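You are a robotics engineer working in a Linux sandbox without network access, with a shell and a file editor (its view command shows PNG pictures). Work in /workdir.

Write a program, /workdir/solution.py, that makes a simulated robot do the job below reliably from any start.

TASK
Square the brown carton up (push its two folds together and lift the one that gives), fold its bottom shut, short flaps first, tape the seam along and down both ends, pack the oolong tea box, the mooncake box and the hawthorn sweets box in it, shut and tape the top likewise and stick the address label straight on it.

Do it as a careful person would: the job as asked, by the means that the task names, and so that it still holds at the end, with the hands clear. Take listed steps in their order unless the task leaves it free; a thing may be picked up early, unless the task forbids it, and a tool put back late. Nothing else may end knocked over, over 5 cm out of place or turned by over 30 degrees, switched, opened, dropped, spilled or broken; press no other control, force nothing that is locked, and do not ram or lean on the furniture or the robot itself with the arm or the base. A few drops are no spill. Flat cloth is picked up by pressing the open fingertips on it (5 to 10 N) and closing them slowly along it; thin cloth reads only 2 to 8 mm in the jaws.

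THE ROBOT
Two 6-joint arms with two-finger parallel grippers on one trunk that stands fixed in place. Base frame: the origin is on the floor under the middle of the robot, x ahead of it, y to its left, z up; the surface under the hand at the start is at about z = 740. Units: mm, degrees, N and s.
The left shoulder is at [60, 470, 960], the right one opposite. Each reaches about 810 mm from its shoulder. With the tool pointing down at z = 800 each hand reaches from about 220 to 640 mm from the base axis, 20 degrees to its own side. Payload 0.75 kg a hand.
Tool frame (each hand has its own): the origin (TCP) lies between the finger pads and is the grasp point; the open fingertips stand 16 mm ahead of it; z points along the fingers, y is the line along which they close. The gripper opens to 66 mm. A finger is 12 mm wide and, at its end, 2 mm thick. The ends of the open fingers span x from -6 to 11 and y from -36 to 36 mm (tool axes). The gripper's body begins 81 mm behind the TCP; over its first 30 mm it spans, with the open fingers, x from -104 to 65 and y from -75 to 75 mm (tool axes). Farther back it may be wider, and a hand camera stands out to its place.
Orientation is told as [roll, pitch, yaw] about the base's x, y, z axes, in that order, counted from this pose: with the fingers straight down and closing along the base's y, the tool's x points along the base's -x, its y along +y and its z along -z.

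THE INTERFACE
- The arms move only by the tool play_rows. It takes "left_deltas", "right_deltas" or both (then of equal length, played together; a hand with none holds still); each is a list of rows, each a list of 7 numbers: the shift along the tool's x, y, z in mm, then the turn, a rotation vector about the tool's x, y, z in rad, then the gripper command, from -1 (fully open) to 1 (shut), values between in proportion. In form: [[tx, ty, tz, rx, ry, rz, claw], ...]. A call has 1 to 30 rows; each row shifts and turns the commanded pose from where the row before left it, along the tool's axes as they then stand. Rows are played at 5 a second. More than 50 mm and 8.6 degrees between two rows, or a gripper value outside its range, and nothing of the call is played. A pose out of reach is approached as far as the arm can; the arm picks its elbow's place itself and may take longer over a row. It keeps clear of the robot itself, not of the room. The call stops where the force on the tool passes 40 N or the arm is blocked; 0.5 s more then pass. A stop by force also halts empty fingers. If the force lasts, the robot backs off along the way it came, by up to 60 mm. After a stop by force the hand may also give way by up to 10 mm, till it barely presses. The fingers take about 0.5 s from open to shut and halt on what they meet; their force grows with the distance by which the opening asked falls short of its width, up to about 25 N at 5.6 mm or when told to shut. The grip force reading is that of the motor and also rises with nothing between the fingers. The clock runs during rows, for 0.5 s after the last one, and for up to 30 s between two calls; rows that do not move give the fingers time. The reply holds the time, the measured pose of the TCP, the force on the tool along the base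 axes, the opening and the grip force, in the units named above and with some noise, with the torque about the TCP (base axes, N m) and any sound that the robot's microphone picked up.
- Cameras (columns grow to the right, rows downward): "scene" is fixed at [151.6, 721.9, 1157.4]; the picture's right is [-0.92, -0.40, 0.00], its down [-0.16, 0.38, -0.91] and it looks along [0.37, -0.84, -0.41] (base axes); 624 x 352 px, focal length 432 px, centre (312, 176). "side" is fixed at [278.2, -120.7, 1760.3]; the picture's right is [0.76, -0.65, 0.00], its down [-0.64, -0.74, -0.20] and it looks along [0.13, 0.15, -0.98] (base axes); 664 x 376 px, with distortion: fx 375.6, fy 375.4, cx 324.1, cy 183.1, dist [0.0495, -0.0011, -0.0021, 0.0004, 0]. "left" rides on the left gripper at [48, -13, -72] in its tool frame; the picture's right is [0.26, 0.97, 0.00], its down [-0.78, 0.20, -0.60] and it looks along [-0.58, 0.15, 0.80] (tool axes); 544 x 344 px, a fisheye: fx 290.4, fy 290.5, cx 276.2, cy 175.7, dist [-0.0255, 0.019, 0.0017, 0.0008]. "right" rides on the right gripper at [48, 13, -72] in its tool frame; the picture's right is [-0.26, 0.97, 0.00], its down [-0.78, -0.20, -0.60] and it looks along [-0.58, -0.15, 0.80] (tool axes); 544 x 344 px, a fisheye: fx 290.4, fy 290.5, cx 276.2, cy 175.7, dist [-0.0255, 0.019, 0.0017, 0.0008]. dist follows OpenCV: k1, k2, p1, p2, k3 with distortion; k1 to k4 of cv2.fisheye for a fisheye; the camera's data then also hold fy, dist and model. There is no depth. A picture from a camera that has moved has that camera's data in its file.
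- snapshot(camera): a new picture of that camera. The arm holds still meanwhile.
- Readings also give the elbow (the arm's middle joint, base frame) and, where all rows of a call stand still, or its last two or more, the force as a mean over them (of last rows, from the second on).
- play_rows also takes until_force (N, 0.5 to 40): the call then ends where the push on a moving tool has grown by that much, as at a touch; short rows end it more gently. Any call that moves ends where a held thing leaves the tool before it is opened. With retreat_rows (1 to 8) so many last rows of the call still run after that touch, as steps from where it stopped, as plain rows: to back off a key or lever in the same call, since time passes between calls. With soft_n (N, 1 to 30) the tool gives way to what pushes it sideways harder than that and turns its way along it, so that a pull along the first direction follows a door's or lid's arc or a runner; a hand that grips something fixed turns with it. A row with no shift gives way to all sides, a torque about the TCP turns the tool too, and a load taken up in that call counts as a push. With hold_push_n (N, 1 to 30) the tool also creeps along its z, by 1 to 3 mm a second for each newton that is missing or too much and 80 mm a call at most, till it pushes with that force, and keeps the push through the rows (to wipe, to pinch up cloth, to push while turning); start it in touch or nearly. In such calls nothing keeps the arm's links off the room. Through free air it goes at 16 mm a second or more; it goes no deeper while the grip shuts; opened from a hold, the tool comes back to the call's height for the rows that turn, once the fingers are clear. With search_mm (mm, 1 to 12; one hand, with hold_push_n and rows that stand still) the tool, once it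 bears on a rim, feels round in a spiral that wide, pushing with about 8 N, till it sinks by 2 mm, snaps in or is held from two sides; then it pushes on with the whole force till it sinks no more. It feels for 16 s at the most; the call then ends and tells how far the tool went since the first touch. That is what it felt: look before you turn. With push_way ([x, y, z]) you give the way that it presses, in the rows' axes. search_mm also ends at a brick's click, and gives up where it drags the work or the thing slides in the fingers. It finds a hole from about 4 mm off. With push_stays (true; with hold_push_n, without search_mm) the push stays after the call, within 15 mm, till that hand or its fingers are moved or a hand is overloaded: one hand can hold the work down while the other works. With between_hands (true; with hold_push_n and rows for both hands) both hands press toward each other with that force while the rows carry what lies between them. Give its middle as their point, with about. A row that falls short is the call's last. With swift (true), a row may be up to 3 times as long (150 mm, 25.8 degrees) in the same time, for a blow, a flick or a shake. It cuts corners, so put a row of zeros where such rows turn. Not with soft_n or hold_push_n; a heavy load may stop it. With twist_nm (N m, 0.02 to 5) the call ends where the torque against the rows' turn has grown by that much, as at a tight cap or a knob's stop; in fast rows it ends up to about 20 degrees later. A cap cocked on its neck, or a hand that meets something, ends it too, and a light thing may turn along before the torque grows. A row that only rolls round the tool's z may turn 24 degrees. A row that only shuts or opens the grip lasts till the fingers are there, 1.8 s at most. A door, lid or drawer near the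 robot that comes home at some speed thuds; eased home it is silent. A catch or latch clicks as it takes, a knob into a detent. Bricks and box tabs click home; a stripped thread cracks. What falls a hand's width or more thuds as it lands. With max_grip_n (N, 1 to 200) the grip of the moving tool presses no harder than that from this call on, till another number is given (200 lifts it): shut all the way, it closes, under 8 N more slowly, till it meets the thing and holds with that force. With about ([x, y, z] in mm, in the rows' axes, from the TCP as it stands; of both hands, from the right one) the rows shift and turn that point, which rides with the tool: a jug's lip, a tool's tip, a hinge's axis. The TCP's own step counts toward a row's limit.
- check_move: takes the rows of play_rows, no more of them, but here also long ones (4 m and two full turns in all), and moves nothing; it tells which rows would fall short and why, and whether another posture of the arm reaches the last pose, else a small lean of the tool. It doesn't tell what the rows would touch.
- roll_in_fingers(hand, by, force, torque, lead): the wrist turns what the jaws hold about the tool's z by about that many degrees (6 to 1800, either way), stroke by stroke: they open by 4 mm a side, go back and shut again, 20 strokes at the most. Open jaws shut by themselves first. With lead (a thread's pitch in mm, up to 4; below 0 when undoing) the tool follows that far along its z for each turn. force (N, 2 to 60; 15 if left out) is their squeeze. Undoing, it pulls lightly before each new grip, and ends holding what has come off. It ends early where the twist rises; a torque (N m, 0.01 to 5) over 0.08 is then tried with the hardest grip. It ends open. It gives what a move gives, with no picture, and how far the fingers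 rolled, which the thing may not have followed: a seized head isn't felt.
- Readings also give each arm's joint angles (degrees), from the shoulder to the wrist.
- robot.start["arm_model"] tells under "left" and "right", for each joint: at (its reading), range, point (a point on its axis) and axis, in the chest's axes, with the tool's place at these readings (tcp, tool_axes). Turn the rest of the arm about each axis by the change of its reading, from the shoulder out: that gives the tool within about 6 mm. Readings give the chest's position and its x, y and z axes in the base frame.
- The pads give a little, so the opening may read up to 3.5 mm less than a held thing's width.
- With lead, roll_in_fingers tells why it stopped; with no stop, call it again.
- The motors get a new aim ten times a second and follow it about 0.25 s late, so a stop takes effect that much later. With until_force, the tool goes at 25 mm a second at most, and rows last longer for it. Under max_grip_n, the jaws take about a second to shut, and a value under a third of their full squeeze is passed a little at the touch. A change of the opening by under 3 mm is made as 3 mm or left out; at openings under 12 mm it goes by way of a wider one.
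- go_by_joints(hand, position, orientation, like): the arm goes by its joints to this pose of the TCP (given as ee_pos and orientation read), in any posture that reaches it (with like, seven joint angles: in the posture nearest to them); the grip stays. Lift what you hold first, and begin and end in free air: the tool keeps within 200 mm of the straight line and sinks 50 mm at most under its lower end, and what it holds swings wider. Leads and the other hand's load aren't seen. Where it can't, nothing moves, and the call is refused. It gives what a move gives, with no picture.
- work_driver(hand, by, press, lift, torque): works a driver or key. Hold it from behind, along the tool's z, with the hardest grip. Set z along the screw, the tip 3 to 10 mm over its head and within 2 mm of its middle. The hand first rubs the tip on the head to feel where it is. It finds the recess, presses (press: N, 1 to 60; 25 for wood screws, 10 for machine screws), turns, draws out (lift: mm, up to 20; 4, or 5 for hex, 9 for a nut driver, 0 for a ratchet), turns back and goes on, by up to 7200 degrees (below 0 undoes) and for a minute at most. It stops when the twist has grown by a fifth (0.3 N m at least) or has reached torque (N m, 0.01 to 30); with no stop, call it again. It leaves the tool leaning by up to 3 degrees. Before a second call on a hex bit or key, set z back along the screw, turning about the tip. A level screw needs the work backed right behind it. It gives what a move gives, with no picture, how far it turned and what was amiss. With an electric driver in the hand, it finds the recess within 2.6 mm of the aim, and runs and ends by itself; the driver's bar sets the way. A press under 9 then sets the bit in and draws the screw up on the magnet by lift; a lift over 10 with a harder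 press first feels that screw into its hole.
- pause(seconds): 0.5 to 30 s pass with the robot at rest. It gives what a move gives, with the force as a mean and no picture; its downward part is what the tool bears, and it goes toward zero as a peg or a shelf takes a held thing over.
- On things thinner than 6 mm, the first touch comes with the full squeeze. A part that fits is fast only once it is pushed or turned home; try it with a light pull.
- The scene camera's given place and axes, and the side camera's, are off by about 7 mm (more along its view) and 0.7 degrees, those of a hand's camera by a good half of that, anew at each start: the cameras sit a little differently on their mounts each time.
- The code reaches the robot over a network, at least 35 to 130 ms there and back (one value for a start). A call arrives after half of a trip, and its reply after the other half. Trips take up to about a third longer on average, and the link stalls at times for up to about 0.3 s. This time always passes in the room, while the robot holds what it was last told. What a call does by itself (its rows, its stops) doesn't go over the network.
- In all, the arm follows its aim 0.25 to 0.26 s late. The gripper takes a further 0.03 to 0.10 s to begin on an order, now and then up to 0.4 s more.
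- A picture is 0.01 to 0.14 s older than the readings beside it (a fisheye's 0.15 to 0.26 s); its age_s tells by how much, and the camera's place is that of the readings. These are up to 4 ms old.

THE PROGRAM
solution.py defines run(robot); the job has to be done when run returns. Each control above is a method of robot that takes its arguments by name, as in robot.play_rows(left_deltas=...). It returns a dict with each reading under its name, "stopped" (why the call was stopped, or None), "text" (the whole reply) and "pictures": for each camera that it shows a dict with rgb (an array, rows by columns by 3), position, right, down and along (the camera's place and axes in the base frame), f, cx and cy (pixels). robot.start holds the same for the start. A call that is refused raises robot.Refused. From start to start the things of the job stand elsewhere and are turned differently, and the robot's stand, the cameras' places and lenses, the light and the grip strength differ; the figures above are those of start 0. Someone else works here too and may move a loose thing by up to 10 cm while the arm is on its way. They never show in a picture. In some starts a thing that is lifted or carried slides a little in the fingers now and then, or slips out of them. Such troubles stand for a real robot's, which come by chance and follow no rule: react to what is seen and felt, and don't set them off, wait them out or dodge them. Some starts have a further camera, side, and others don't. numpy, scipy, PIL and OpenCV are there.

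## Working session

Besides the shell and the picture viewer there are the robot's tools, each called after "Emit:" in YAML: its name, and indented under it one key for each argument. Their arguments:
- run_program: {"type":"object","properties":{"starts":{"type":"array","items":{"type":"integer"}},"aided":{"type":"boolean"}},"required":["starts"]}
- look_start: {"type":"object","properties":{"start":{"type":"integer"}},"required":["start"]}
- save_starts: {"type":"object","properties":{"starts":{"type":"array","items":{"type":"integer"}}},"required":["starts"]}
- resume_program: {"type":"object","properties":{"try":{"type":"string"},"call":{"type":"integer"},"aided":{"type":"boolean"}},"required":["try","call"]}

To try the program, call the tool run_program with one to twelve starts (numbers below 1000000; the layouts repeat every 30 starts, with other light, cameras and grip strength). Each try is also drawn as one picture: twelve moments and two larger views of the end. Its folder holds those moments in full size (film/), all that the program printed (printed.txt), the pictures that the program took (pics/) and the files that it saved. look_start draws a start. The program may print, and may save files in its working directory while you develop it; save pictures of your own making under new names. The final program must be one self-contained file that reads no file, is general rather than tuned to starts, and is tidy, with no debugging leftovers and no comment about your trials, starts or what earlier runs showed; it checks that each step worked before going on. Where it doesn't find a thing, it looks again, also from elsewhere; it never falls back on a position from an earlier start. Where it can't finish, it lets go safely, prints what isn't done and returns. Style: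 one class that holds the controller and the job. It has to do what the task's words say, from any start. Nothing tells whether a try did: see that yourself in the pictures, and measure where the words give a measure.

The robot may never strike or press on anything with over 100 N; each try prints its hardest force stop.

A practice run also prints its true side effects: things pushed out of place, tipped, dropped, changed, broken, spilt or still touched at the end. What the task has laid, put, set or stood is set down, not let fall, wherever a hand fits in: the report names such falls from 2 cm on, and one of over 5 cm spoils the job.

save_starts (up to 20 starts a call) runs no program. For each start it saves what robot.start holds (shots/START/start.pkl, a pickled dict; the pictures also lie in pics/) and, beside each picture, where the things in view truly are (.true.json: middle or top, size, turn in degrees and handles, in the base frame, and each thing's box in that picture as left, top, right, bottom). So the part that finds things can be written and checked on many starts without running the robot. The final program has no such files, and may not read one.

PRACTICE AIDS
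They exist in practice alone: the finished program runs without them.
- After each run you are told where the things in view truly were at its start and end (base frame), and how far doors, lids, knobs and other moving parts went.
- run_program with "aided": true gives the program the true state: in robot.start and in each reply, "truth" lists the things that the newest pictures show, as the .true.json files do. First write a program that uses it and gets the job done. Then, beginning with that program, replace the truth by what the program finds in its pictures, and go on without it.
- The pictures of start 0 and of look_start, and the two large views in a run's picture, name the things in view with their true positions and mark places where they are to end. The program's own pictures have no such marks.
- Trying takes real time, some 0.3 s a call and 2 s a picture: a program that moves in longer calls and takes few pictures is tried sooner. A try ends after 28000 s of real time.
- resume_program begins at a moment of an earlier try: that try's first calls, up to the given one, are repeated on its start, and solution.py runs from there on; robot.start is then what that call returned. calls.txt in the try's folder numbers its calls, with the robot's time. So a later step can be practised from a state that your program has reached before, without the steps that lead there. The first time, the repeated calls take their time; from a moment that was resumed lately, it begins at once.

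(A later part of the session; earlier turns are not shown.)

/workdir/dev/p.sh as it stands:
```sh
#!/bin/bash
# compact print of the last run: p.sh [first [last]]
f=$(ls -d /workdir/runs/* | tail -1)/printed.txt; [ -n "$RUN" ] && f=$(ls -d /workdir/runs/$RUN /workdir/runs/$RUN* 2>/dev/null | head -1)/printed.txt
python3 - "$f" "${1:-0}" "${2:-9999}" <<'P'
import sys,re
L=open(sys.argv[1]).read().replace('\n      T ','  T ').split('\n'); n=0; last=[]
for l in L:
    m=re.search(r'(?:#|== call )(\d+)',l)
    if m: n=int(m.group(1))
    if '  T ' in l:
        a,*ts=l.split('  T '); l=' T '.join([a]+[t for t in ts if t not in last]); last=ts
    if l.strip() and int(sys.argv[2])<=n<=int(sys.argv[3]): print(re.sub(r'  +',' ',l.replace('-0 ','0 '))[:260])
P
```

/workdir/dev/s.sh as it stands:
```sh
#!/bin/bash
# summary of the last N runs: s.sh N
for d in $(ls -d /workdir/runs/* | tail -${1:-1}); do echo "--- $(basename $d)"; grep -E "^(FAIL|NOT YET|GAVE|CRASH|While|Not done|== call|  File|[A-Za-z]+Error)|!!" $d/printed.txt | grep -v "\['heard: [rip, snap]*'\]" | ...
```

Emit:
run_program:
  starts: [0,2,3,5,6,8,9,10]
  aided: true

```text
start 0: the program ran to its end; ended at 1017 s after 606 calls; force stops 0; side effects: none; picture: runs/114_start0/film.png
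truly, at the start (base frame, mm): brown carton middle [423.0, 168.0, 742.0], turned -26.0 degrees; oolong tea box middle [332.0, -155.0, 760.0], turned 71.0 degrees; brown carton inside top [404.0, 128.0, 813.0], turned -26.0 degrees; mooncake box middle [454.0, -150.0, 758.0], turned 154.0 degrees; hawthorn sweets box middle [347.0, -350.0, 756.0], turned 99.0 degrees; address label middle [519.0, -364.0, 815.0], turned -120.0 degrees; label feeder middle [541.0, -377.0, 777.0], turned -120.0 degrees; brown carton left bottom flap middle [360.0, 108.0, 748.0], turned to 0.0 degrees (shut 90.0, open 0.0); brown carton left wall middle [396.0, 181.0, 748.0], turned to 2.0 degrees (shut 90.0, open 0.0); brown carton front bottom flap middle [385.0, 91.0, 742.0], turned to 0.0 degrees (shut 90.0, open 0.0); brown carton left top flap middle [433.0, 255.0, 748.0], turned to 0.0 degrees (shut 90.0, open 0.0); brown carton front top flap middle [462.0, 245.0, 742.0], turned to 0.0 degrees (shut 90.0, open 0.0); brown carton back bottom flap middle [510.0, 28.0, 751.0], turned to 0.0 degrees (shut 90.0, open 0.0); brown carton back wall middle [549.0, 106.0, 751.0], turned to 178.0 degrees (shut 90.0, open 0.0); brown carton right bottom flap middle [539.0, 18.0, 744.0], turned to -0.0 degrees (shut 90.0, open 0.0); brown carton back top flap middle [587.0, 183.0, 751.0], turned to 0.0 degrees (shut 90.0, open 0.0)
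truly, at the end (base frame, mm): brown carton middle [297.0, 97.0, 792.0], turned 46.0 degrees; address label middle [358.0, 40.0, 845.0], turned -44.0 degrees; brown carton right top flap middle [396.0, 95.0, 839.0], turned to 90.0 degrees (shut 90.0, open 0.0); brown carton front top flap middle [323.0, 72.0, 843.0], turned to 90.3 degrees (shut 90.0, open 0.0); brown carton right wall middle [421.0, 121.0, 792.0], turned to 89.0 degrees (shut 90.0, open 0.0); label feeder middle [541.0, -377.0, 777.0], turned -120.0 degrees; red tape gun middle [427.0, 489.0, 769.0], turned -12.0 degrees; brown carton back top flap middle [377.0, 24.0, 843.0], turned to 90.3 degrees (shut 90.0, open 0.0); brown carton left top flap middle [303.0, 1.0, 839.0], turned to 90.0 degrees (shut 90.0, open 0.0); brown carton left wall middle [279.0, -25.0, 792.0], turned to 89.0 degrees (shut 90.0, open 0.0); brown carton back wall middle [402.0, -1.0, 792.0], turned to 91.0 degrees (shut 90.0, open 0.0)
truly, parts that move: brown carton left bottom flap turns from 90 (shut) to 0 (open) degrees: 0 at the start, 0 to 143.6 on the way, 89.7 at the end; brown carton left wall turns from 90 (shut) to 0 (open) degrees: 2 at the start, 2 to 135 on the way, 89 at the end; brown carton front bottom flap turns from 90 (shut) to 0 (open) degrees: 0 at the start, -0.8 to 90.4 on the way, 90 at the end; brown carton left top flap turns from 90 (shut) to 0 (open) degrees: 0 at the start, -1.5 to 141.3 on the way, 90 at the end; brown carton front top flap turns from 90 (shut) to 0 (open) degrees: 0 at the start, -110.6 to 90.4 on the way, 90.3 at the end; brown carton back bottom flap turns from 90 (shut) to 0 (open) degrees: 0 at the start, -7.9 to 90.4 on the way, 90 at the end; brown carton back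 wall turns from 90 (shut) to 0 (open) degrees: 178 at the start, 45 to 178 on the way, 91 at the end; brown carton right bottom flap turns from 90 (shut) to 0 (open) degrees: -0 at the start, -0.1 to 142.3 on the way, 89.7 at the end

start 2: the program ran to its end; ended at 1172 s after 719 calls; force stops 0; side effects: none; picture: runs/114_start2/film.png
truly, at the start (base frame, mm): brown carton middle [408.0, 167.0, 742.0], turned -87.0 degrees; oolong tea box middle [307.0, -172.0, 760.0], turned 124.0 degrees; brown carton inside top [363.0, 165.0, 813.0], turned -87.0 degrees; mooncake box middle [438.0, -179.0, 758.0], turned -65.0 degrees; hawthorn sweets box middle [479.0, -358.0, 756.0], turned -35.0 degrees; address label middle [597.0, -187.0, 815.0], turned -121.0 degrees; brown carton left bottom flap middle [324.0, 193.0, 748.0], turned to 0.0 degrees (shut 90.0, open 0.0); brown carton front bottom flap middle [322.0, 162.0, 742.0], turned to 0.0 degrees (shut 90.0, open 0.0); brown carton left wall middle [406.0, 197.0, 748.0], turned to 2.0 degrees (shut 90.0, open 0.0); brown carton back bottom flap middle [329.0, 23.0, 751.0], turned to 0.0 degrees (shut 90.0, open 0.0); brown carton back wall middle [416.0, 27.0, 751.0], turned to 178.0 degrees (shut 90.0, open 0.0); brown carton right bottom flap middle [335.0, -7.0, 744.0], turned to -0.0 degrees (shut 90.0, open 0.0); brown carton right wall middle [417.0, -3.0, 744.0], turned to 2.0 degrees (shut 90.0, open 0.0); brown carton left top flap middle [488.0, 202.0, 748.0], turned to 0.0 degrees (shut 90.0, open 0.0); brown carton front top flap middle [494.0, 172.0, 742.0], turned to 0.0 degrees (shut 90.0, open 0.0); brown carton back top flap middle [502.0, 32.0, 751.0], turned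 to 0.0 degrees (shut 90.0, open 0.0)
truly, at the end (base frame, mm): brown carton middle [298.0, 104.0, 792.0], turned 44.0 degrees; address label middle [354.0, 42.0, 845.0], turned -46.0 degrees; red tape gun middle [385.0, 416.0, 769.0], turned -4.0 degrees; brown carton right top flap middle [396.0, 98.0, 839.0], turned to 90.2 degrees (shut 90.0, open 0.0); brown carton front top flap middle [322.0, 78.0, 843.0], turned to 90.4 degrees (shut 90.0, open 0.0); brown carton right wall middle [422.0, 123.0, 792.0], turned to 89.3 degrees (shut 90.0, open 0.0); brown carton back top flap middle [373.0, 27.0, 843.0], turned to 90.4 degrees (shut 90.0, open 0.0); brown carton left top flap middle [300.0, 7.0, 839.0], turned to 90.3 degrees (shut 90.0, open 0.0); brown carton left wall middle [274.0, -18.0, 792.0], turned to 89.3 degrees (shut 90.0, open 0.0); label feeder middle [620.0, -200.0, 777.0], turned -121.0 degrees; brown carton back wall middle [398.0, 1.0, 792.0], turned to 90.7 degrees (shut 90.0, open 0.0)
truly, parts that move: brown carton left bottom flap turns from 90 (shut) to 0 (open) degrees: 0 at the start, 0 to 142.4 on the way, 89.7 at the end; brown carton front bottom flap turns from 90 (shut) to 0 (open) degrees: 0 at the start, -0.6 to 90.7 on the way, 90 at the end; brown carton left wall turns from 90 (shut) to 0 (open) degrees: 2 at the start, 2 to 135 on the way, 89.3 at the end; brown carton back bottom flap turns from 90 (shut) to 0 (open) degrees: 0 at the start, -10.2 to 90.7 on the way, 90 at the end; brown carton back wall turns from 90 (shut) to 0 (open) degrees: 178 at the start, 45 to 178 on the way, 90.7 at the end; brown carton right bottom flap turns from 90 (shut) to 0 (open) degrees: -0 at the start, -0 to 143.3 on the way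, 89.7 at the end; brown carton right wall turns from 90 (shut) to 0 (open) degrees: 2 at the start, 2 to 135 on the way, 89.3 at the end; brown carton left top flap turns from 90 (shut) to 0 (open) degrees: 0 at the start, 0 to 141.2 on the way, 90.3 at the end

start 3: the program ran to its end; ended at 994 s after 581 calls; force stops 0; side effects: none; picture: runs/114_start3/film.png
truly, at the start (base frame, mm): brown carton middle [497.0, 159.0, 742.0], turned -81.0 degrees; oolong tea box middle [364.0, -234.0, 760.0], turned -35.0 degrees; brown carton inside top [453.0, 152.0, 813.0], turned -81.0 degrees; mooncake box middle [522.0, -164.0, 758.0], turned -95.0 degrees; hawthorn sweets box middle [487.0, -322.0, 756.0], turned -51.0 degrees; address label middle [670.0, -201.0, 815.0], turned -73.0 degrees; brown carton left bottom flap middle [411.0, 176.0, 748.0], turned to 0.0 degrees (shut 90.0, open 0.0); brown carton front bottom flap middle [412.0, 145.0, 742.0], turned to 0.0 degrees (shut 90.0, open 0.0); brown carton left wall middle [492.0, 189.0, 748.0], turned to 2.0 degrees (shut 90.0, open 0.0); brown carton back bottom flap middle [435.0, 7.0, 751.0], turned to 0.0 degrees (shut 90.0, open 0.0); brown carton left top flap middle [574.0, 202.0, 748.0], turned to 0.0 degrees (shut 90.0, open 0.0); brown carton front top flap middle [582.0, 173.0, 742.0], turned to 0.0 degrees (shut 90.0, open 0.0); brown carton back wall middle [520.0, 21.0, 751.0], turned to 178.0 degrees (shut 90.0, open 0.0); brown carton back top flap middle [605.0, 35.0, 751.0], turned to 0.0 degrees (shut 90.0, open 0.0); red tape gun middle [585.0, 451.0, 769.0], turned -3.0 degrees
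truly, at the end (base frame, mm): brown carton middle [285.0, 98.0, 792.0], turned 45.0 degrees; address label middle [344.0, 38.0, 846.0], turned -45.0 degrees; brown carton right top flap middle [384.0, 95.0, 839.0], turned to 90.1 degrees (shut 90.0, open 0.0); brown carton front top flap middle [311.0, 73.0, 843.0], turned to 90.3 degrees (shut 90.0, open 0.0); brown carton right wall middle [409.0, 121.0, 792.0], turned to 89.2 degrees (shut 90.0, open 0.0); red tape gun middle [497.0, 435.0, 769.0], turned 0.0 degrees; brown carton back top flap middle [364.0, 23.0, 843.0], turned to 90.4 degrees (shut 90.0, open 0.0); brown carton left top flap middle [290.0, 1.0, 839.0], turned to 90.1 degrees (shut 90.0, open 0.0); brown carton left wall middle [266.0, -25.0, 792.0], turned to 89.2 degrees (shut 90.0, open 0.0); brown carton back wall middle [389.0, -2.0, 792.0], turned to 90.8 degrees (shut 90.0, open 0.0)
truly, parts that move: brown carton left bottom flap turns from 90 (shut) to 0 (open) degrees: 0 at the start, 0 to 142.5 on the way, 89.7 at the end; brown carton front bottom flap turns from 90 (shut) to 0 (open) degrees: 0 at the start, -0.1 to 90.5 on the way, 90 at the end; brown carton left wall turns from 90 (shut) to 0 (open) degrees: 2 at the start, 2 to 135 on the way, 89.2 at the end; brown carton back bottom flap turns from 90 (shut) to 0 (open) degrees: 0 at the start, -7.9 to 90.4 on the way, 90 at the end; brown carton left top flap turns from 90 (shut) to 0 (open) degrees: 0 at the start, -0.1 to 141.4 on the way, 90.1 at the end; brown carton front top flap turns from 90 (shut) to 0 (open) degrees: 0 at the start, -106.8 to 90.4 on the way, 90.3 at the end; brown carton back wall turns from 90 (shut) to 0 (open) degrees: 178 at the start,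 45 to 178 on the way, 90.8 at the end; brown carton back top flap turns from 90 (shut) to 0 (open) degrees: 0 at the start, -124.6 to 90.4 on the way, 90.4 at the end

start 5: the program ran to its end; ended at 687 s after 445 calls; force stops 2, the hardest at 48 N; side effects: none; picture: runs/114_start5/film.png
truly, at the start (base frame, mm): brown carton middle [365.0, 127.0, 742.0], turned -73.0 degrees; oolong tea box middle [412.0, -178.0, 760.0], turned -109.0 degrees; brown carton inside top [322.0, 114.0, 813.0], turned -73.0 degrees; mooncake box middle [616.0, -77.0, 758.0], turned 160.0 degrees; hawthorn sweets box middle [329.0, -351.0, 756.0], turned 171.0 degrees; address label middle [525.0, -285.0, 815.0], turned -101.0 degrees; brown carton left wall middle [356.0, 156.0, 748.0], turned to 2.0 degrees (shut 90.0, open 0.0); brown carton left bottom flap middle [277.0, 132.0, 748.0], turned to 0.0 degrees (shut 90.0, open 0.0); brown carton back bottom flap middle [324.0, -32.0, 751.0], turned to 0.0 degrees (shut 90.0, open 0.0); brown carton front bottom flap middle [282.0, 102.0, 742.0], turned to 0.0 degrees (shut 90.0, open 0.0); brown carton back wall middle [406.0, -6.0, 751.0], turned to 178.0 degrees (shut 90.0, open 0.0); label feeder middle [550.0, -290.0, 777.0], turned -101.0 degrees; brown carton left top flap middle [434.0, 181.0, 748.0], turned to 0.0 degrees (shut 90.0, open 0.0); brown carton front top flap middle [447.0, 153.0, 742.0], turned to 0.0 degrees (shut 90.0, open 0.0); brown carton back top flap middle [489.0, 19.0, 751.0], turned to 0.0 degrees (shut 90.0, open 0.0); red tape gun middle [490.0, 383.0, 769.0], turned -4.0 degrees
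truly, at the end (base frame, mm): brown carton middle [295.0, 87.0, 861.0], turned -132.0 degrees; oolong tea box middle [418.0, -476.0, 760.0], turned -120.0 degrees; brown carton inside top [348.0, 39.0, 906.0], turned -132.0 degrees; mooncake box middle [365.0, -270.0, 795.0], turned -118.0 degrees; hawthorn sweets box middle [329.0, -351.0, 756.0], turned 171.0 degrees; address label middle [525.0, -285.0, 815.0], turned -101.0 degrees; brown carton left bottom flap middle [391.0, 88.0, 908.0], turned to 90.5 degrees (shut 90.0, open 0.0); red tape gun middle [329.0, 209.0, 785.0], turned 0.0 degrees; brown carton front bottom flap middle [321.0, 63.0, 912.0], turned to 90.4 degrees (shut 90.0, open 0.0); brown carton left wall middle [416.0, 113.0, 861.0], turned to 88.7 degrees (shut 90.0, open 0.0); brown carton right bottom flap middle [303.0, -11.0, 908.0], turned to 90.8 degrees (shut 90.0, open 0.0); brown carton back bottom flap middle [373.0, 13.0, 912.0], turned to 90.4 degrees (shut 90.0, open 0.0); brown carton right wall middle [279.0, -37.0, 861.0], turned to 88.7 degrees (shut 90.0, open 0.0); label feeder middle [550.0, -290.0, 777.0], turned -101.0 degrees; brown carton left top flap middle [416.0, 113.0, 779.0], turned to -0.0 degrees (shut 90.0, open 0.0); brown carton back wall middle [399.0, -11.0, 861.0], turned to 91.3 degrees (shut 90.0, open 0.0)
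truly, parts that move: brown carton left wall turns from 90 (shut) to 0 (open) degrees: 2 at the start, 2 to 135 on the way, 88.7 at the end; brown carton left bottom flap turns from 90 (shut) to 0 (open) degrees: 0 at the start, 0 to 143.8 on the way, 90.5 at the end; brown carton back bottom flap turns from 90 (shut) to 0 (open) degrees: 0 at the start, -9.5 to 90.4 on the way, 90.4 at the end; brown carton front bottom flap turns from 90 (shut) to 0 (open) degrees: 0 at the start, -0.1 to 90.4 on the way, 90.4 at the end; brown carton back wall turns from 90 (shut) to 0 (open) degrees: 178 at the start, 45 to 178 on the way, 91.3 at the end; brown carton left top flap turns from 90 (shut) to 0 (open) degrees: 0 at the start, 0 to 0 on the way, -0 at the end; brown carton front top flap turns from 90 (shut) to 0 (open) degrees: 0 at the start, -0.3 to 3 on the way, 1.1 at the end; brown carton back top flap turns from 90 (shut) to 0 (open) degrees: 0 at the start, 0 to 3.3 on the way, 1.3 at the end

start 6: the program ran to its end; ended at 1066 s after 716 calls; force stops 0; side effects: none; picture: runs/114_start6/film.png
truly, at the start (base frame, mm): brown carton middle [392.0, 182.0, 742.0], turned -18.0 degrees; oolong tea box middle [314.0, -410.0, 760.0], turned -59.0 degrees; brown carton inside top [379.0, 140.0, 813.0], turned -18.0 degrees; mooncake box middle [369.0, -169.0, 758.0], turned -71.0 degrees; hawthorn sweets box middle [444.0, -395.0, 756.0], turned 177.0 degrees; address label middle [575.0, -143.0, 815.0], turned -100.0 degrees; brown carton left bottom flap middle [338.0, 113.0, 748.0], turned to 0.0 degrees (shut 90.0, open 0.0); brown carton front bottom flap middle [366.0, 100.0, 742.0], turned to 0.0 degrees (shut 90.0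, open 0.0); brown carton left wall middle [364.0, 191.0, 748.0], turned to 2.0 degrees (shut 90.0, open 0.0); brown carton back bottom flap middle [499.0, 57.0, 751.0], turned to 0.0 degrees (shut 90.0, open 0.0); brown carton left top flap middle [389.0, 270.0, 748.0], turned to 0.0 degrees (shut 90.0, open 0.0); brown carton back wall middle [525.0, 139.0, 751.0], turned to 178.0 degrees (shut 90.0, open 0.0); brown carton front top flap middle [419.0, 264.0, 742.0], turned to 0.0 degrees (shut 90.0, open 0.0); brown carton back top flap middle [552.0, 221.0, 751.0], turned to 0.0 degrees (shut 90.0, open 0.0); label feeder middle [600.0, -147.0, 777.0], turned -100.0 degrees
truly, at the end (base frame, mm): brown carton middle [312.0, 116.0, 792.0], turned 41.0 degrees; address label middle [575.0, -143.0, 815.0], turned -100.0 degrees; red tape gun middle [371.0, 370.0, 769.0], turned -10.0 degrees; brown carton front top flap middle [335.0, 89.0, 843.0], turned to 90.3 degrees (shut 90.0, open 0.0); brown carton right top flap middle [409.0, 105.0, 839.0], turned to 90.0 degrees (shut 90.0, open 0.0); brown carton right wall middle [436.0, 128.0, 792.0], turned to 89.8 degrees (shut 90.0, open 0.0); brown carton back top flap middle [383.0, 34.0, 843.0], turned to 90.3 degrees (shut 90.0, open 0.0); brown carton left top flap middle [309.0, 18.0, 839.0], turned to 90.1 degrees (shut 90.0, open 0.0); brown carton left wall middle [282.0, -5.0, 792.0], turned to 89.8 degrees (shut 90.0, open 0.0)
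truly, parts that move: brown carton left bottom flap turns from 90 (shut) to 0 (open) degrees: 0 at the start, 0 to 143 on the way, 89.7 at the end; brown carton front bottom flap turns from 90 (shut) to 0 (open) degrees: 0 at the start, -0.6 to 90.6 on the way, 90 at the end; brown carton left wall turns from 90 (shut) to 0 (open) degrees: 2 at the start, 2 to 135 on the way, 89.8 at the end; brown carton back bottom flap turns from 90 (shut) to 0 (open) degrees: 0 at the start, -12.9 to 90.5 on the way, 90 at the end; brown carton left top flap turns from 90 (shut) to 0 (open) degrees: 0 at the start, 0 to 141.6 on the way, 90.1 at the end; brown carton back wall turns from 90 (shut) to 0 (open) degrees: 178 at the start, 45 to 178 on the way, 90.2 at the end; brown carton front top flap turns from 90 (shut) to 0 (open) degrees: 0 at the start, -108.5 to 90.5 on the way, 90.3 at the end; brown carton back top flap turns from 90 (shut) to 0 (open) degrees: 0 at the start, -121.7 to 90.5 on the way, 90.3 at the end

start 8: the program ran to its end; ended at 943 s after 575 calls; force stops 1, the hardest at 40 N; side effects: none; picture: runs/114_start8/film.png
truly, at the start (base frame, mm): oolong tea box middle [365.0, -222.0, 760.0], turned 90.0 degrees; brown carton inside top [353.0, 159.0, 813.0], turned -92.0 degrees; mooncake box middle [467.0, -236.0, 758.0], turned -120.0 degrees; hawthorn sweets box middle [328.0, -450.0, 756.0], turned 85.0 degrees; address label middle [592.0, -298.0, 815.0], turned -103.0 degrees; brown carton front bottom flap middle [311.0, 161.0, 742.0], turned to 0.0 degrees (shut 90.0, open 0.0); brown carton left bottom flap middle [316.0, 191.0, 748.0], turned to 0.0 degrees (shut 90.0, open 0.0); brown carton back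 bottom flap middle [305.0, 22.0, 751.0], turned to 0.0 degrees (shut 90.0, open 0.0); brown carton left wall middle [398.0, 188.0, 748.0], turned to 2.0 degrees (shut 90.0, open 0.0); brown carton back wall middle [391.0, 18.0, 751.0], turned to 178.0 degrees (shut 90.0, open 0.0); brown carton right bottom flap middle [307.0, -9.0, 744.0], turned to -0.0 degrees (shut 90.0, open 0.0); brown carton left top flap middle [481.0, 184.0, 748.0], turned to 0.0 degrees (shut 90.0, open 0.0); brown carton front top flap middle [483.0, 154.0, 742.0], turned to 0.0 degrees (shut 90.0, open 0.0); brown carton back top flap middle [477.0, 14.0, 751.0], turned to 0.0 degrees (shut 90.0, open 0.0); red tape gun middle [448.0, 400.0, 769.0], turned 9.0 degrees; leaflet middle [707.0, 50.0, 873.0], turned -77.0 degrees
truly, at the end (base frame, mm): brown carton middle [288.0, 101.0, 792.0], turned 45.0 degrees; address label middle [349.0, 42.0, 845.0], turned -44.0 degrees; brown carton right top flap middle [387.0, 97.0, 839.0], turned to 90.0 degrees (shut 90.0, open 0.0); brown carton front top flap middle [313.0, 75.0, 843.0], turned to 90.3 degrees (shut 90.0, open 0.0); red tape gun middle [452.0, 402.0, 769.0], turned 9.0 degrees; brown carton right wall middle [412.0, 123.0, 792.0], turned to 88.9 degrees (shut 90.0, open 0.0); brown carton back top flap middle [366.0, 26.0, 843.0], turned to 90.3 degrees (shut 90.0, open 0.0); brown carton left top flap middle [293.0, 4.0, 839.0], turned to 90.0 degrees (shut 90.0, open 0.0); brown carton left wall middle [268.0, -22.0, 792.0], turned to 88.9 degrees (shut 90.0, open 0.0); label feeder middle [617.0, -304.0, 777.0], turned -103.0 degrees; brown carton back wall middle [392.0, 1.0, 792.0], turned to 91.1 degrees (shut 90.0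, open 0.0)
truly, parts that move: brown carton front bottom flap turns from 90 (shut) to 0 (open) degrees: 0 at the start, -0.3 to 90.4 on the way, 90 at the end; brown carton left bottom flap turns from 90 (shut) to 0 (open) degrees: 0 at the start, 0 to 143.2 on the way, 89.7 at the end; brown carton back bottom flap turns from 90 (shut) to 0 (open) degrees: 0 at the start, -7.5 to 90.4 on the way, 90 at the end; brown carton left wall turns from 90 (shut) to 0 (open) degrees: 2 at the start, 2 to 135 on the way, 88.9 at the end; brown carton back wall turns from 90 (shut) to 0 (open) degrees: 178 at the start, 45 to 178 on the way, 91.1 at the end; brown carton right bottom flap turns from 90 (shut) to 0 (open) degrees: -0 at the start, -0 to 142.9 on the way, 89.7 at the end; brown carton left top flap turns from 90 (shut) to 0 (open) degrees: 0 at the start, 0 to 141.6 on the way, 90 at the end; brown carton front top flap turns from 90 (shut) to 0 (open) degrees: 0 at the start, -108.8 to 90.4 on the way, 90.3 at the end

start 9: the program ran to its end; ended at 968 s after 613 calls; force stops 0; side effects: none; picture: runs/114_start9/film.png
truly, at the start (base frame, mm): brown carton middle [386.0, 150.0, 742.0], turned 13.0 degrees; oolong tea box middle [410.0, -220.0, 760.0], turned -86.0 degrees; brown carton inside top [396.0, 106.0, 813.0], turned 13.0 degrees; mooncake box middle [486.0, -8.0, 758.0], turned -151.0 degrees; hawthorn sweets box middle [308.0, -360.0, 756.0], turned 159.0 degrees; address label middle [545.0, -274.0, 815.0], turned -53.0 degrees; label feeder middle [566.0, -259.0, 777.0], turned -53.0 degrees; brown carton left wall middle [357.0, 143.0, 748.0], turned to 2.0 degrees (shut 90.0, open 0.0); brown carton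 left bottom flap middle [375.0, 63.0, 748.0], turned to 0.0 degrees (shut 90.0, open 0.0); brown carton left top flap middle [338.0, 223.0, 748.0], turned to 0.0 degrees (shut 90.0, open 0.0); brown carton front bottom flap middle [405.0, 66.0, 742.0], turned to 0.0 degrees (shut 90.0, open 0.0); brown carton front top flap middle [366.0, 234.0, 742.0], turned to 0.0 degrees (shut 90.0, open 0.0); brown carton back wall middle [522.0, 181.0, 751.0], turned to 178.0 degrees (shut 90.0, open 0.0); brown carton back bottom flap middle [542.0, 97.0, 751.0], turned to 0.0 degrees (shut 90.0, open 0.0); brown carton back top flap middle [503.0, 265.0, 751.0], turned to 0.0 degrees (shut 90.0, open 0.0); brown carton right top flap middle [533.0, 268.0, 744.0], turned to -0.0 degrees (shut 90.0, open 0.0)
truly, at the end (base frame, mm): brown carton middle [288.0, 99.0, 792.0], turned 45.0 degrees; address label middle [348.0, 37.0, 845.0], turned -44.0 degrees; red tape gun middle [382.0, 324.0, 769.0], turned -7.0 degrees; brown carton right top flap middle [386.0, 96.0, 839.0], turned to 90.0 degrees (shut 90.0, open 0.0); brown carton front top flap middle [313.0, 74.0, 843.0], turned to 90.3 degrees (shut 90.0, open 0.0); brown carton right wall middle [411.0, 121.0, 792.0], turned to 89.0 degrees (shut 90.0, open 0.0); brown carton back top flap middle [366.0, 24.0, 843.0], turned to 90.4 degrees (shut 90.0, open 0.0); label feeder middle [566.0, -259.0, 777.0], turned -53.0 degrees; brown carton left top flap middle [293.0, 2.0, 839.0], turned to 90.1 degrees (shut 90.0, open 0.0); brown carton left wall middle [268.0, -23.0, 792.0], turned to 89.0 degrees (shut 90.0, open 0.0); brown carton back wall middle [391.0, -1.0, 792.0], turned to 91.0 degrees (shut 90.0, open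 0.0)
truly, parts that move: brown carton left wall turns from 90 (shut) to 0 (open) degrees: 2 at the start, 2 to 135 on the way, 89 at the end; brown carton left bottom flap turns from 90 (shut) to 0 (open) degrees: 0 at the start, 0 to 143.1 on the way, 89.7 at the end; brown carton left top flap turns from 90 (shut) to 0 (open) degrees: 0 at the start, 0 to 141.4 on the way, 90.1 at the end; brown carton front bottom flap turns from 90 (shut) to 0 (open) degrees: 0 at the start, -0.7 to 90.5 on the way, 90 at the end; brown carton front top flap turns from 90 (shut) to 0 (open) degrees: 0 at the start, -107.8 to 90.4 on the way, 90.3 at the end; brown carton back wall turns from 90 (shut) to 0 (open) degrees: 178 at the start, 45 to 178 on the way, 91 at the end; brown carton back bottom flap turns from 90 (shut) to 0 (open) degrees: 0 at the start, -7.6 to 90.4 on the way, 90 at the end; brown carton back top flap turns from 90 (shut) to 0 (open) degrees: 0 at the start, -119.4 to 90.4 on the way, 90.4 at the end

start 10: the program ran to its end; ended at 1050 s after 650 calls; force stops 1, the hardest at 40 N; side effects: none; picture: runs/114_start10/film.png
truly, at the start (base frame, mm): brown carton middle [401.0, 149.0, 742.0], turned -104.0 degrees; oolong tea box middle [335.0, -212.0, 760.0], turned -171.0 degrees; brown carton inside top [357.0, 159.0, 813.0], turned -104.0 degrees; mooncake box middle [610.0, 57.0, 758.0], turned 89.0 degrees; hawthorn sweets box middle [430.0, -298.0, 756.0], turned -4.0 degrees; address label middle [603.0, -198.0, 815.0], turned -124.0 degrees; brown carton left wall middle [408.0, 178.0, 748.0], turned to 2.0 degrees (shut 90.0, open 0.0); brown carton left bottom flap middle [328.0, 198.0, 748.0],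 turned to 0.0 degrees (shut 90.0, open 0.0); brown carton front bottom flap middle [317.0, 170.0, 742.0], turned to 0.0 degrees (shut 90.0, open 0.0); brown carton left top flap middle [488.0, 158.0, 748.0], turned to 0.0 degrees (shut 90.0, open 0.0); brown carton front top flap middle [484.0, 128.0, 742.0], turned to 0.0 degrees (shut 90.0, open 0.0); brown carton back wall middle [367.0, 13.0, 751.0], turned to 178.0 degrees (shut 90.0, open 0.0); brown carton back bottom flap middle [283.0, 34.0, 751.0], turned to 0.0 degrees (shut 90.0, open 0.0); brown carton back top flap middle [450.0, -8.0, 751.0], turned to 0.0 degrees (shut 90.0, open 0.0); red tape gun middle [467.0, 468.0, 769.0], turned 27.0 degrees; leaflet middle [768.0, 103.0, 873.0], turned -95.0 degrees
truly, at the end (base frame, mm): brown carton middle [298.0, 107.0, 792.0], turned 42.0 degrees; address label middle [355.0, 46.0, 845.0], turned -47.0 degrees; brown carton right top flap middle [396.0, 98.0, 839.0], turned to 90.0 degrees (shut 90.0, open 0.0); brown carton front top flap middle [322.0, 80.0, 843.0], turned to 90.3 degrees (shut 90.0, open 0.0); brown carton right wall middle [422.0, 122.0, 792.0], turned to 89.7 degrees (shut 90.0, open 0.0); brown carton back top flap middle [371.0, 27.0, 843.0], turned to 90.3 degrees (shut 90.0, open 0.0); red tape gun middle [466.0, 469.0, 769.0], turned 27.0 degrees; brown carton left top flap middle [297.0, 9.0, 839.0], turned to 90.0 degrees (shut 90.0, open 0.0); brown carton left wall middle [271.0, -15.0, 792.0], turned to 89.7 degrees (shut 90.0, open 0.0); label feeder middle [624.0, -212.0, 777.0], turned -124.0 degrees; brown carton back wall middle [395.0, 0.0, 792.0], turned to 90.3 degrees (shut 90.0, open 0.0)
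truly, parts that move: brown carton left wall turns from 90 (shut) to 0 (open) degrees: 2 at the start, 2 to 135 on the way, 89.7 at the end; brown carton left bottom flap turns from 90 (shut) to 0 (open) degrees: 0 at the start, 0 to 143.5 on the way, 89.7 at the end; brown carton front bottom flap turns from 90 (shut) to 0 (open) degrees: 0 at the start, -0.3 to 90.7 on the way, 90 at the end; brown carton left top flap turns from 90 (shut) to 0 (open) degrees: 0 at the start, -0.2 to 141.4 on the way, 90 at the end; brown carton front top flap turns from 90 (shut) to 0 (open) degrees: 0 at the start, -110.9 to 90.4 on the way, 90.3 at the end; brown carton back wall turns from 90 (shut) to 0 (open) degrees: 178 at the start, 45 to 178 on the way, 90.3 at the end; brown carton back bottom flap turns from 90 (shut) to 0 (open) degrees: 0 at the start, -9 to 90.7 on the way, 90 at the end; brown carton back top flap turns from 90 (shut) to 0 (open) degrees: 0 at the start, -117.6 to 90.4 on the way, 90.3 at the end
```

```bash
cd /workdir; dev/s.sh 8
```

```text
--- 114_start0
[36 find things] [110 laid] [130 square carton] [144 stand it on end] [277 shut and tape bottom] [288 put tape gun back] [312 turn carton over] [335 spread top flaps] [381 pack oolong tea box] [415 pack mooncake box] [452 pack hawthorn sweets box] [553 shut and tape top] [595 stick label on] [606 put tape gun back] 
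--- 114_start10
[36 find things] [77 laid] [100 square carton] [114 stand it on end] [227 shut and tape bottom] [238 put tape gun back] [261 turn carton over] [284 spread top flaps] [333 pack oolong tea box] 
 !!#395 ['stopped in row 4 (left hand): force on tool passed its limit at 40 N (the readings are from after stop); commanded pose is now measured one']
FAIL #396 pack mooncake box RuntimeError('the mooncake box is not in hand') [('pack_box', 1788)]
NOT YET #417 pack mooncake box
[451 pack mooncake box] [496 pack hawthorn sweets box] [595 shut and tape top] 
 !!#604 ['the right wrist leant on something, up to 7 N']
 !!#605 ['the right wrist leant on something, up to 8 N']
[639 stick label on] [650 put tape gun back] 
--- 114_start2
[36 find things] [113 laid] [135 square carton] [149 stand it on end] [259 shut and tape bottom] [270 put tape gun back] [295 turn carton over] [318 spread top flaps] [365 pack oolong tea box] [399 pack mooncake box] [434 pack hawthorn sweets box] 
FAIL #561 shut and tape top RuntimeError('the tape gun cannot be taken') [('seal', 1730), ('take_gun', 1509)]
NOT YET #575 shut and tape top
[660 shut and tape top] 
 !!#670 ['the right wrist leant on something, up to 6 N']
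 !!#671 ['the right wrist leant on something, up to 13 N']
 !!#672 ['the right wrist leant on something, up to 13 N']
[708 stick label on] [719 put tape gun back] 
--- 114_start3
[36 find things] [94 laid] [114 square carton] [129 stand it on end] [239 shut and tape bottom] [250 put tape gun back] [274 turn carton over] [297 spread top flaps] [344 pack oolong tea box] [380 pack mooncake box] [416 pack hawthorn sweets box] [523 shut and tape top] [570 stick label on] [581 put tape gun back] 
--- 114_start5
[36 find things] [122 laid] [143 square carton] [157 stand it on end] 
 !!#240 ['heard: thud', 'stopped in row 12 (left hand): held thing left tool; commanded pose is now measured one']
FAIL #240 shut and tape bottom RuntimeError('the arm was stopped (stopped in row 12 (left hand): held thing left tool; commanded pose is now measured one)') [('seal', 1732), ('return_gun', 1664), ('travel', 745), ('go', 683)]
[262 shut and tape bottom] 
 !!#289 ['stopped in row 3 (left hand): force on tool passed its limit at 40 N (the readings are from after stop); commanded pose is now measured one']
FAIL #289 put tape gun back RuntimeError('the arm was stopped (stopped in row 3 (left hand): force on tool passed its limit at 40 N (the readings are from after stop); commanded pose is now measured one)') [('take_gun', 1494), ('d
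NOT YET #330 put tape gun back
 !!#370 ['stopped in row 3 (left hand): force on tool passed its limit at 48 N (the readings are from after stop); commanded pose is now measured one']
FAIL #370 put tape gun back RuntimeError('the arm was stopped (stopped in row 3 (left hand): force on tool passed its limit at 48 N (the readings are from after stop); commanded pose is now measured one)') [('take_gun', 1494), ('d
NOT YET #401 put tape gun back
FAIL #431 put tape gun back RuntimeError('the gun is not to be seen') [('tidy_gun', 1678), ('is_gun_home', 1673), ('find_again', 1009), ('insist', 813)]
NOT YET #445 put tape gun back
GAVE UP early

--- 114_start6
[36 find things] [94 laid] [114 square carton] [129 stand it on end] [290 shut and tape bottom] [301 put tape gun back] [323 turn carton over] [346 spread top flaps] [394 pack oolong tea box] [429 pack mooncake box] [462 pack hawthorn sweets box] [560 shut and tape top] 
 !!#571 ['stopped in row 2 (right hand): arm was blocked (hand on something outside); commanded pose is now measured one']
FAIL #571 stick label on RuntimeError('the arm was stopped (stopped in row 2 (right hand): arm was blocked (hand on something outside); commanded pose is now measured one)') [('label', 1862), ('take_label', 1827), ('settle', 698),
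NOT YET #612 stick label on
 !!#623 ['stopped in row 2 (right hand): arm was blocked (hand on something outside); commanded pose is now measured one']
FAIL #623 stick label on RuntimeError('the arm was stopped (stopped in row 2 (right hand): arm was blocked (hand on something outside); commanded pose is now measured one)') [('label', 1862), ('take_label', 1827), ('settle', 698),
NOT YET #664 stick label on
 !!#675 ['stopped in row 2 (right hand): arm was blocked (hand on something outside); commanded pose is now measured one']
FAIL #675 stick label on RuntimeError('the arm was stopped (stopped in row 2 (right hand): arm was blocked (hand on something outside); commanded pose is now measured one)') [('label', 1862), ('take_label', 1827), ('settle', 698),
NOT YET #716 stick label on
GAVE UP early

--- 114_start8
[36 find things] [91 laid] 
 !!#99 ['stopped in row 28 (right hand): force on tool passed its limit at 40 N (the readings are from after stop); commanded pose is now measured one']
NOT YET #113 square carton
[136 square carton] [151 stand it on end] [247 shut and tape bottom] [258 put tape gun back] [281 turn carton over] [304 spread top flaps] [351 pack oolong tea box] [387 pack mooncake box] [423 pack hawthorn sweets box] [524 shut and tape top] [564 stick label on] [575 put tape gun back] 
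--- 114_start9
[36 find things] [131 laid] [153 square carton] [167 stand it on end] [290 shut and tape bottom] [301 put tape gun back] [323 turn carton over] [346 spread top flaps] [394 pack oolong tea box] [427 pack mooncake box] [461 pack hawthorn sweets box] [560 shut and tape top] [602 stick label on] [613 put tape gun back] 
```

```bash
cd /workdir; RUN=114_start5 dev/p.sh 37 122 | grep -v "fit take_box" | cut -c1-150 | head -30; RUN=114_start5 dev/p.sh 236 445 | cut -c1-170 | head -40; echo; RUN=114_start8 dev/p.sh 91 136 | cut -c1-170; echo;  RUN=114_start10 dev/p.sh 333 420 | cut -c1-190
```

```text
== call 122 t=168 laid
 fit find_carton [402.8 -3.4 -89. 91.9] 0.90
 !!#237 ['heard: snap']
 !!#240 ['heard: thud', 'stopped in row 12 (left hand): the held thing left the tool; the commanded pose is now the measured one']
FAIL #240 shut and tape the bottom RuntimeError('the arm was stopped (stopped in row 12 (left hand): the held thing left the tool; the commanded pose is now the measured 
 #240 l 520 279 1035 lag 0 0 0 F -3 0 -3 w 0.0 || r 300 -15 1018 lag 0 0 0 F 0 0 0 w 60.3 T 295 87 861 y-132 t90 kb=90 fb=90 lb=90 lw=88 rb=90
Trying to shut and tape the bottom: the arm was stopped (stopped in row 12 (left hand): the held thing left the tool; the commanded pose is now the measured one)
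 fit find_carton [347.5 36.6 47.5 90. 90. 90. 90. ] 0.79
 fit find_carton [347.5 36.6 47.5 90. 90. 90. 90. ] 0.79
 fit find_carton [347.5 36.6 47.4 88.2 82.4 87.5 85.2] 0.80
 fit find_carton [347.4 36.8 47.5 72.1 84.4 59.2 85.1] 0.68
 fit find_carton [347.4 37. 47.5 38.1 81.4 25.7 86. ] 0.58
 fit find_carton [347.3 36.8 47.5 2.5 81.5 -34.4 82.9] 0.49
 fit find_carton [347.4 36.7 47.5 2.5 81.1 -52.5 82.5] 0.49
== call 262 t=435 shut and tape the bottom T red tape gun [325.0, 205.0, 785.0] yaw=13.0 tilt=90 foot_top_z=[660.0, 910.0]
 fit find_gun [323.4 224.3 16.4] 0.45
 fit find_gun [342.6 187.7 13.7] 0.50
 fit find_gun [330.8 209.1 15.9] 0.51
 fit find_gun [329.4 193. 6.3] 0.51
 fit find_gun [323.7 224.7 16.6] 0.43
 fit find_gun [346.7 190. 14.3] 0.44
 fit find_gun [331.4 208.6 15.4] 0.42
 fit find_gun [299.4 191. 6.2] 0.40
 fit find_gun [323.3 223.9 16.3] 0.48
 fit find_gun [341.8 199.3 19.4] 0.50
 fit find_gun [360.7 211.1 12.6] 0.48
 fit find_gun [325. 211.7 18. ] 0.51
 fit find_gun [323.3 226.3 13. ] 0.36
 fit find_gun [341.9 200.3 18.1] 0.41
 fit find_gun [328.9 204.3 14.3] 0.46
 fit find_gun [292.9 196.9 15.1] 0.49
 fit find_gun [323.9 222.4 16.6] 0.45
 fit find_gun [343.2 202.7 20.8] 0.47
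 fit find_gun [327.5 198.3 12.6] 0.47
 fit find_gun [328.7 194.1 7.2] 0.44
 fit find_gun [322.7 224.5 17.1] 0.41
 fit find_gun [342. 200.1 19.9] 0.51
 fit find_gun [326. 216.4 22.8] 0.35
 fit find_gun [324.4 212. 17.7] 0.43
 !!#289 ['stopped in row 3 (left hand): the force on the tool passed its limit at 40 N (the readings are from after the stop); the commanded pose is now the measured one'
FAIL #289 put the tape gun back RuntimeError('the arm was stopped (stopped in row 3 (left hand): the force on the tool passed its limit at 40 N (the readings are from aft
 #289 l 372 208 861 lag 0 0 0 F 0 0 1 w 0.0 || r 336 -318 1065 lag 0 0 0 F -1 -1 -2 w 65.9

== call 91 t=122 laid
 !!#99 ['stopped in row 28 (right hand): the force on the tool passed its limit at 40 N (the readings are from after the stop); the commanded pose is now the measured one
 fit find_carton [419.5 15.7 -88.8 108. ] 0.50
 fit find_carton [417.9 104.2 -88.9 70.7] 0.87
NOT YET #113 square the carton T 413 106 742 y-89 t0 lw=70
 fit find_carton [415.6 -14.9 -89.2 92. ] 0.93
== call 136 t=231 square the carton T 411 -13 742 y-89 t0 lw=92
 fit find_carton [374.2 75.1 78.9 -0.3 -1.2 -0.5 -0.1] 0.90

== call 333 t=574 pack the oolong tea box T 305 8 792 y55 t90 kb=90 kt=-67 fb=90 ft=-50 lb=91 lw=90 rb=90 T oolong tea box [388.0, -8.0, 768.0] yaw=145.0 tilt=0 foot_top_z=[747.0, 788.0]
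 fit find_box [610.5 52.5 88.5] 0.91
 fit find_box [573.9 80. 88.8] 0.94
 fit find_box [573.8 79.9 88.7] 0.94
 fit take_box [574.4 82.2 88.5] 0.92
 fit find_box [422.4 306.6 -0.3] 0.86
 fit find_carton [369.9 51.2 60.1 -69.7 1. -53.5 1.2] 0.87
 fit take_box [422.8 305.3 -0.3] 0.94
 !!#395 ['stopped in row 4 (left hand): the force on the tool passed its limit at 40 N (the readings are from after the stop); the commanded pose is now the measured one']
FAIL #396 pack the mooncake box RuntimeError('the mooncake box is not in the hand') [('pack_box', 1788)]
 #396 l 425 304 888 lag 2 -1 5 F 0 0 -3 w 65.9 || r 320 -249 1064 lag 0 0 0 F 0 0 1 w 65.9 T 305 89 792 y61 t90 kb=90 kt=-67 fb=90 ft=-50 lb=90 lw=90 rb=90
Trying to pack the mooncake box: the mooncake box is not in the hand
 fit find_carton [370. 51.3 60.2 -69.8 1. -53.6 1.4] 0.86
 fit find_box [477.1 311.9 -0. ] 0.81
NOT YET #417 pack the mooncake box
 fit find_box [477.1 311.8 -0.2] 0.84
 fit take_box [477.1 310.8 -0.4] 0.91
 fit find_carton [374.1 58.7 59.9 -69. 1.2 -53.4 0.7] 0.87
```

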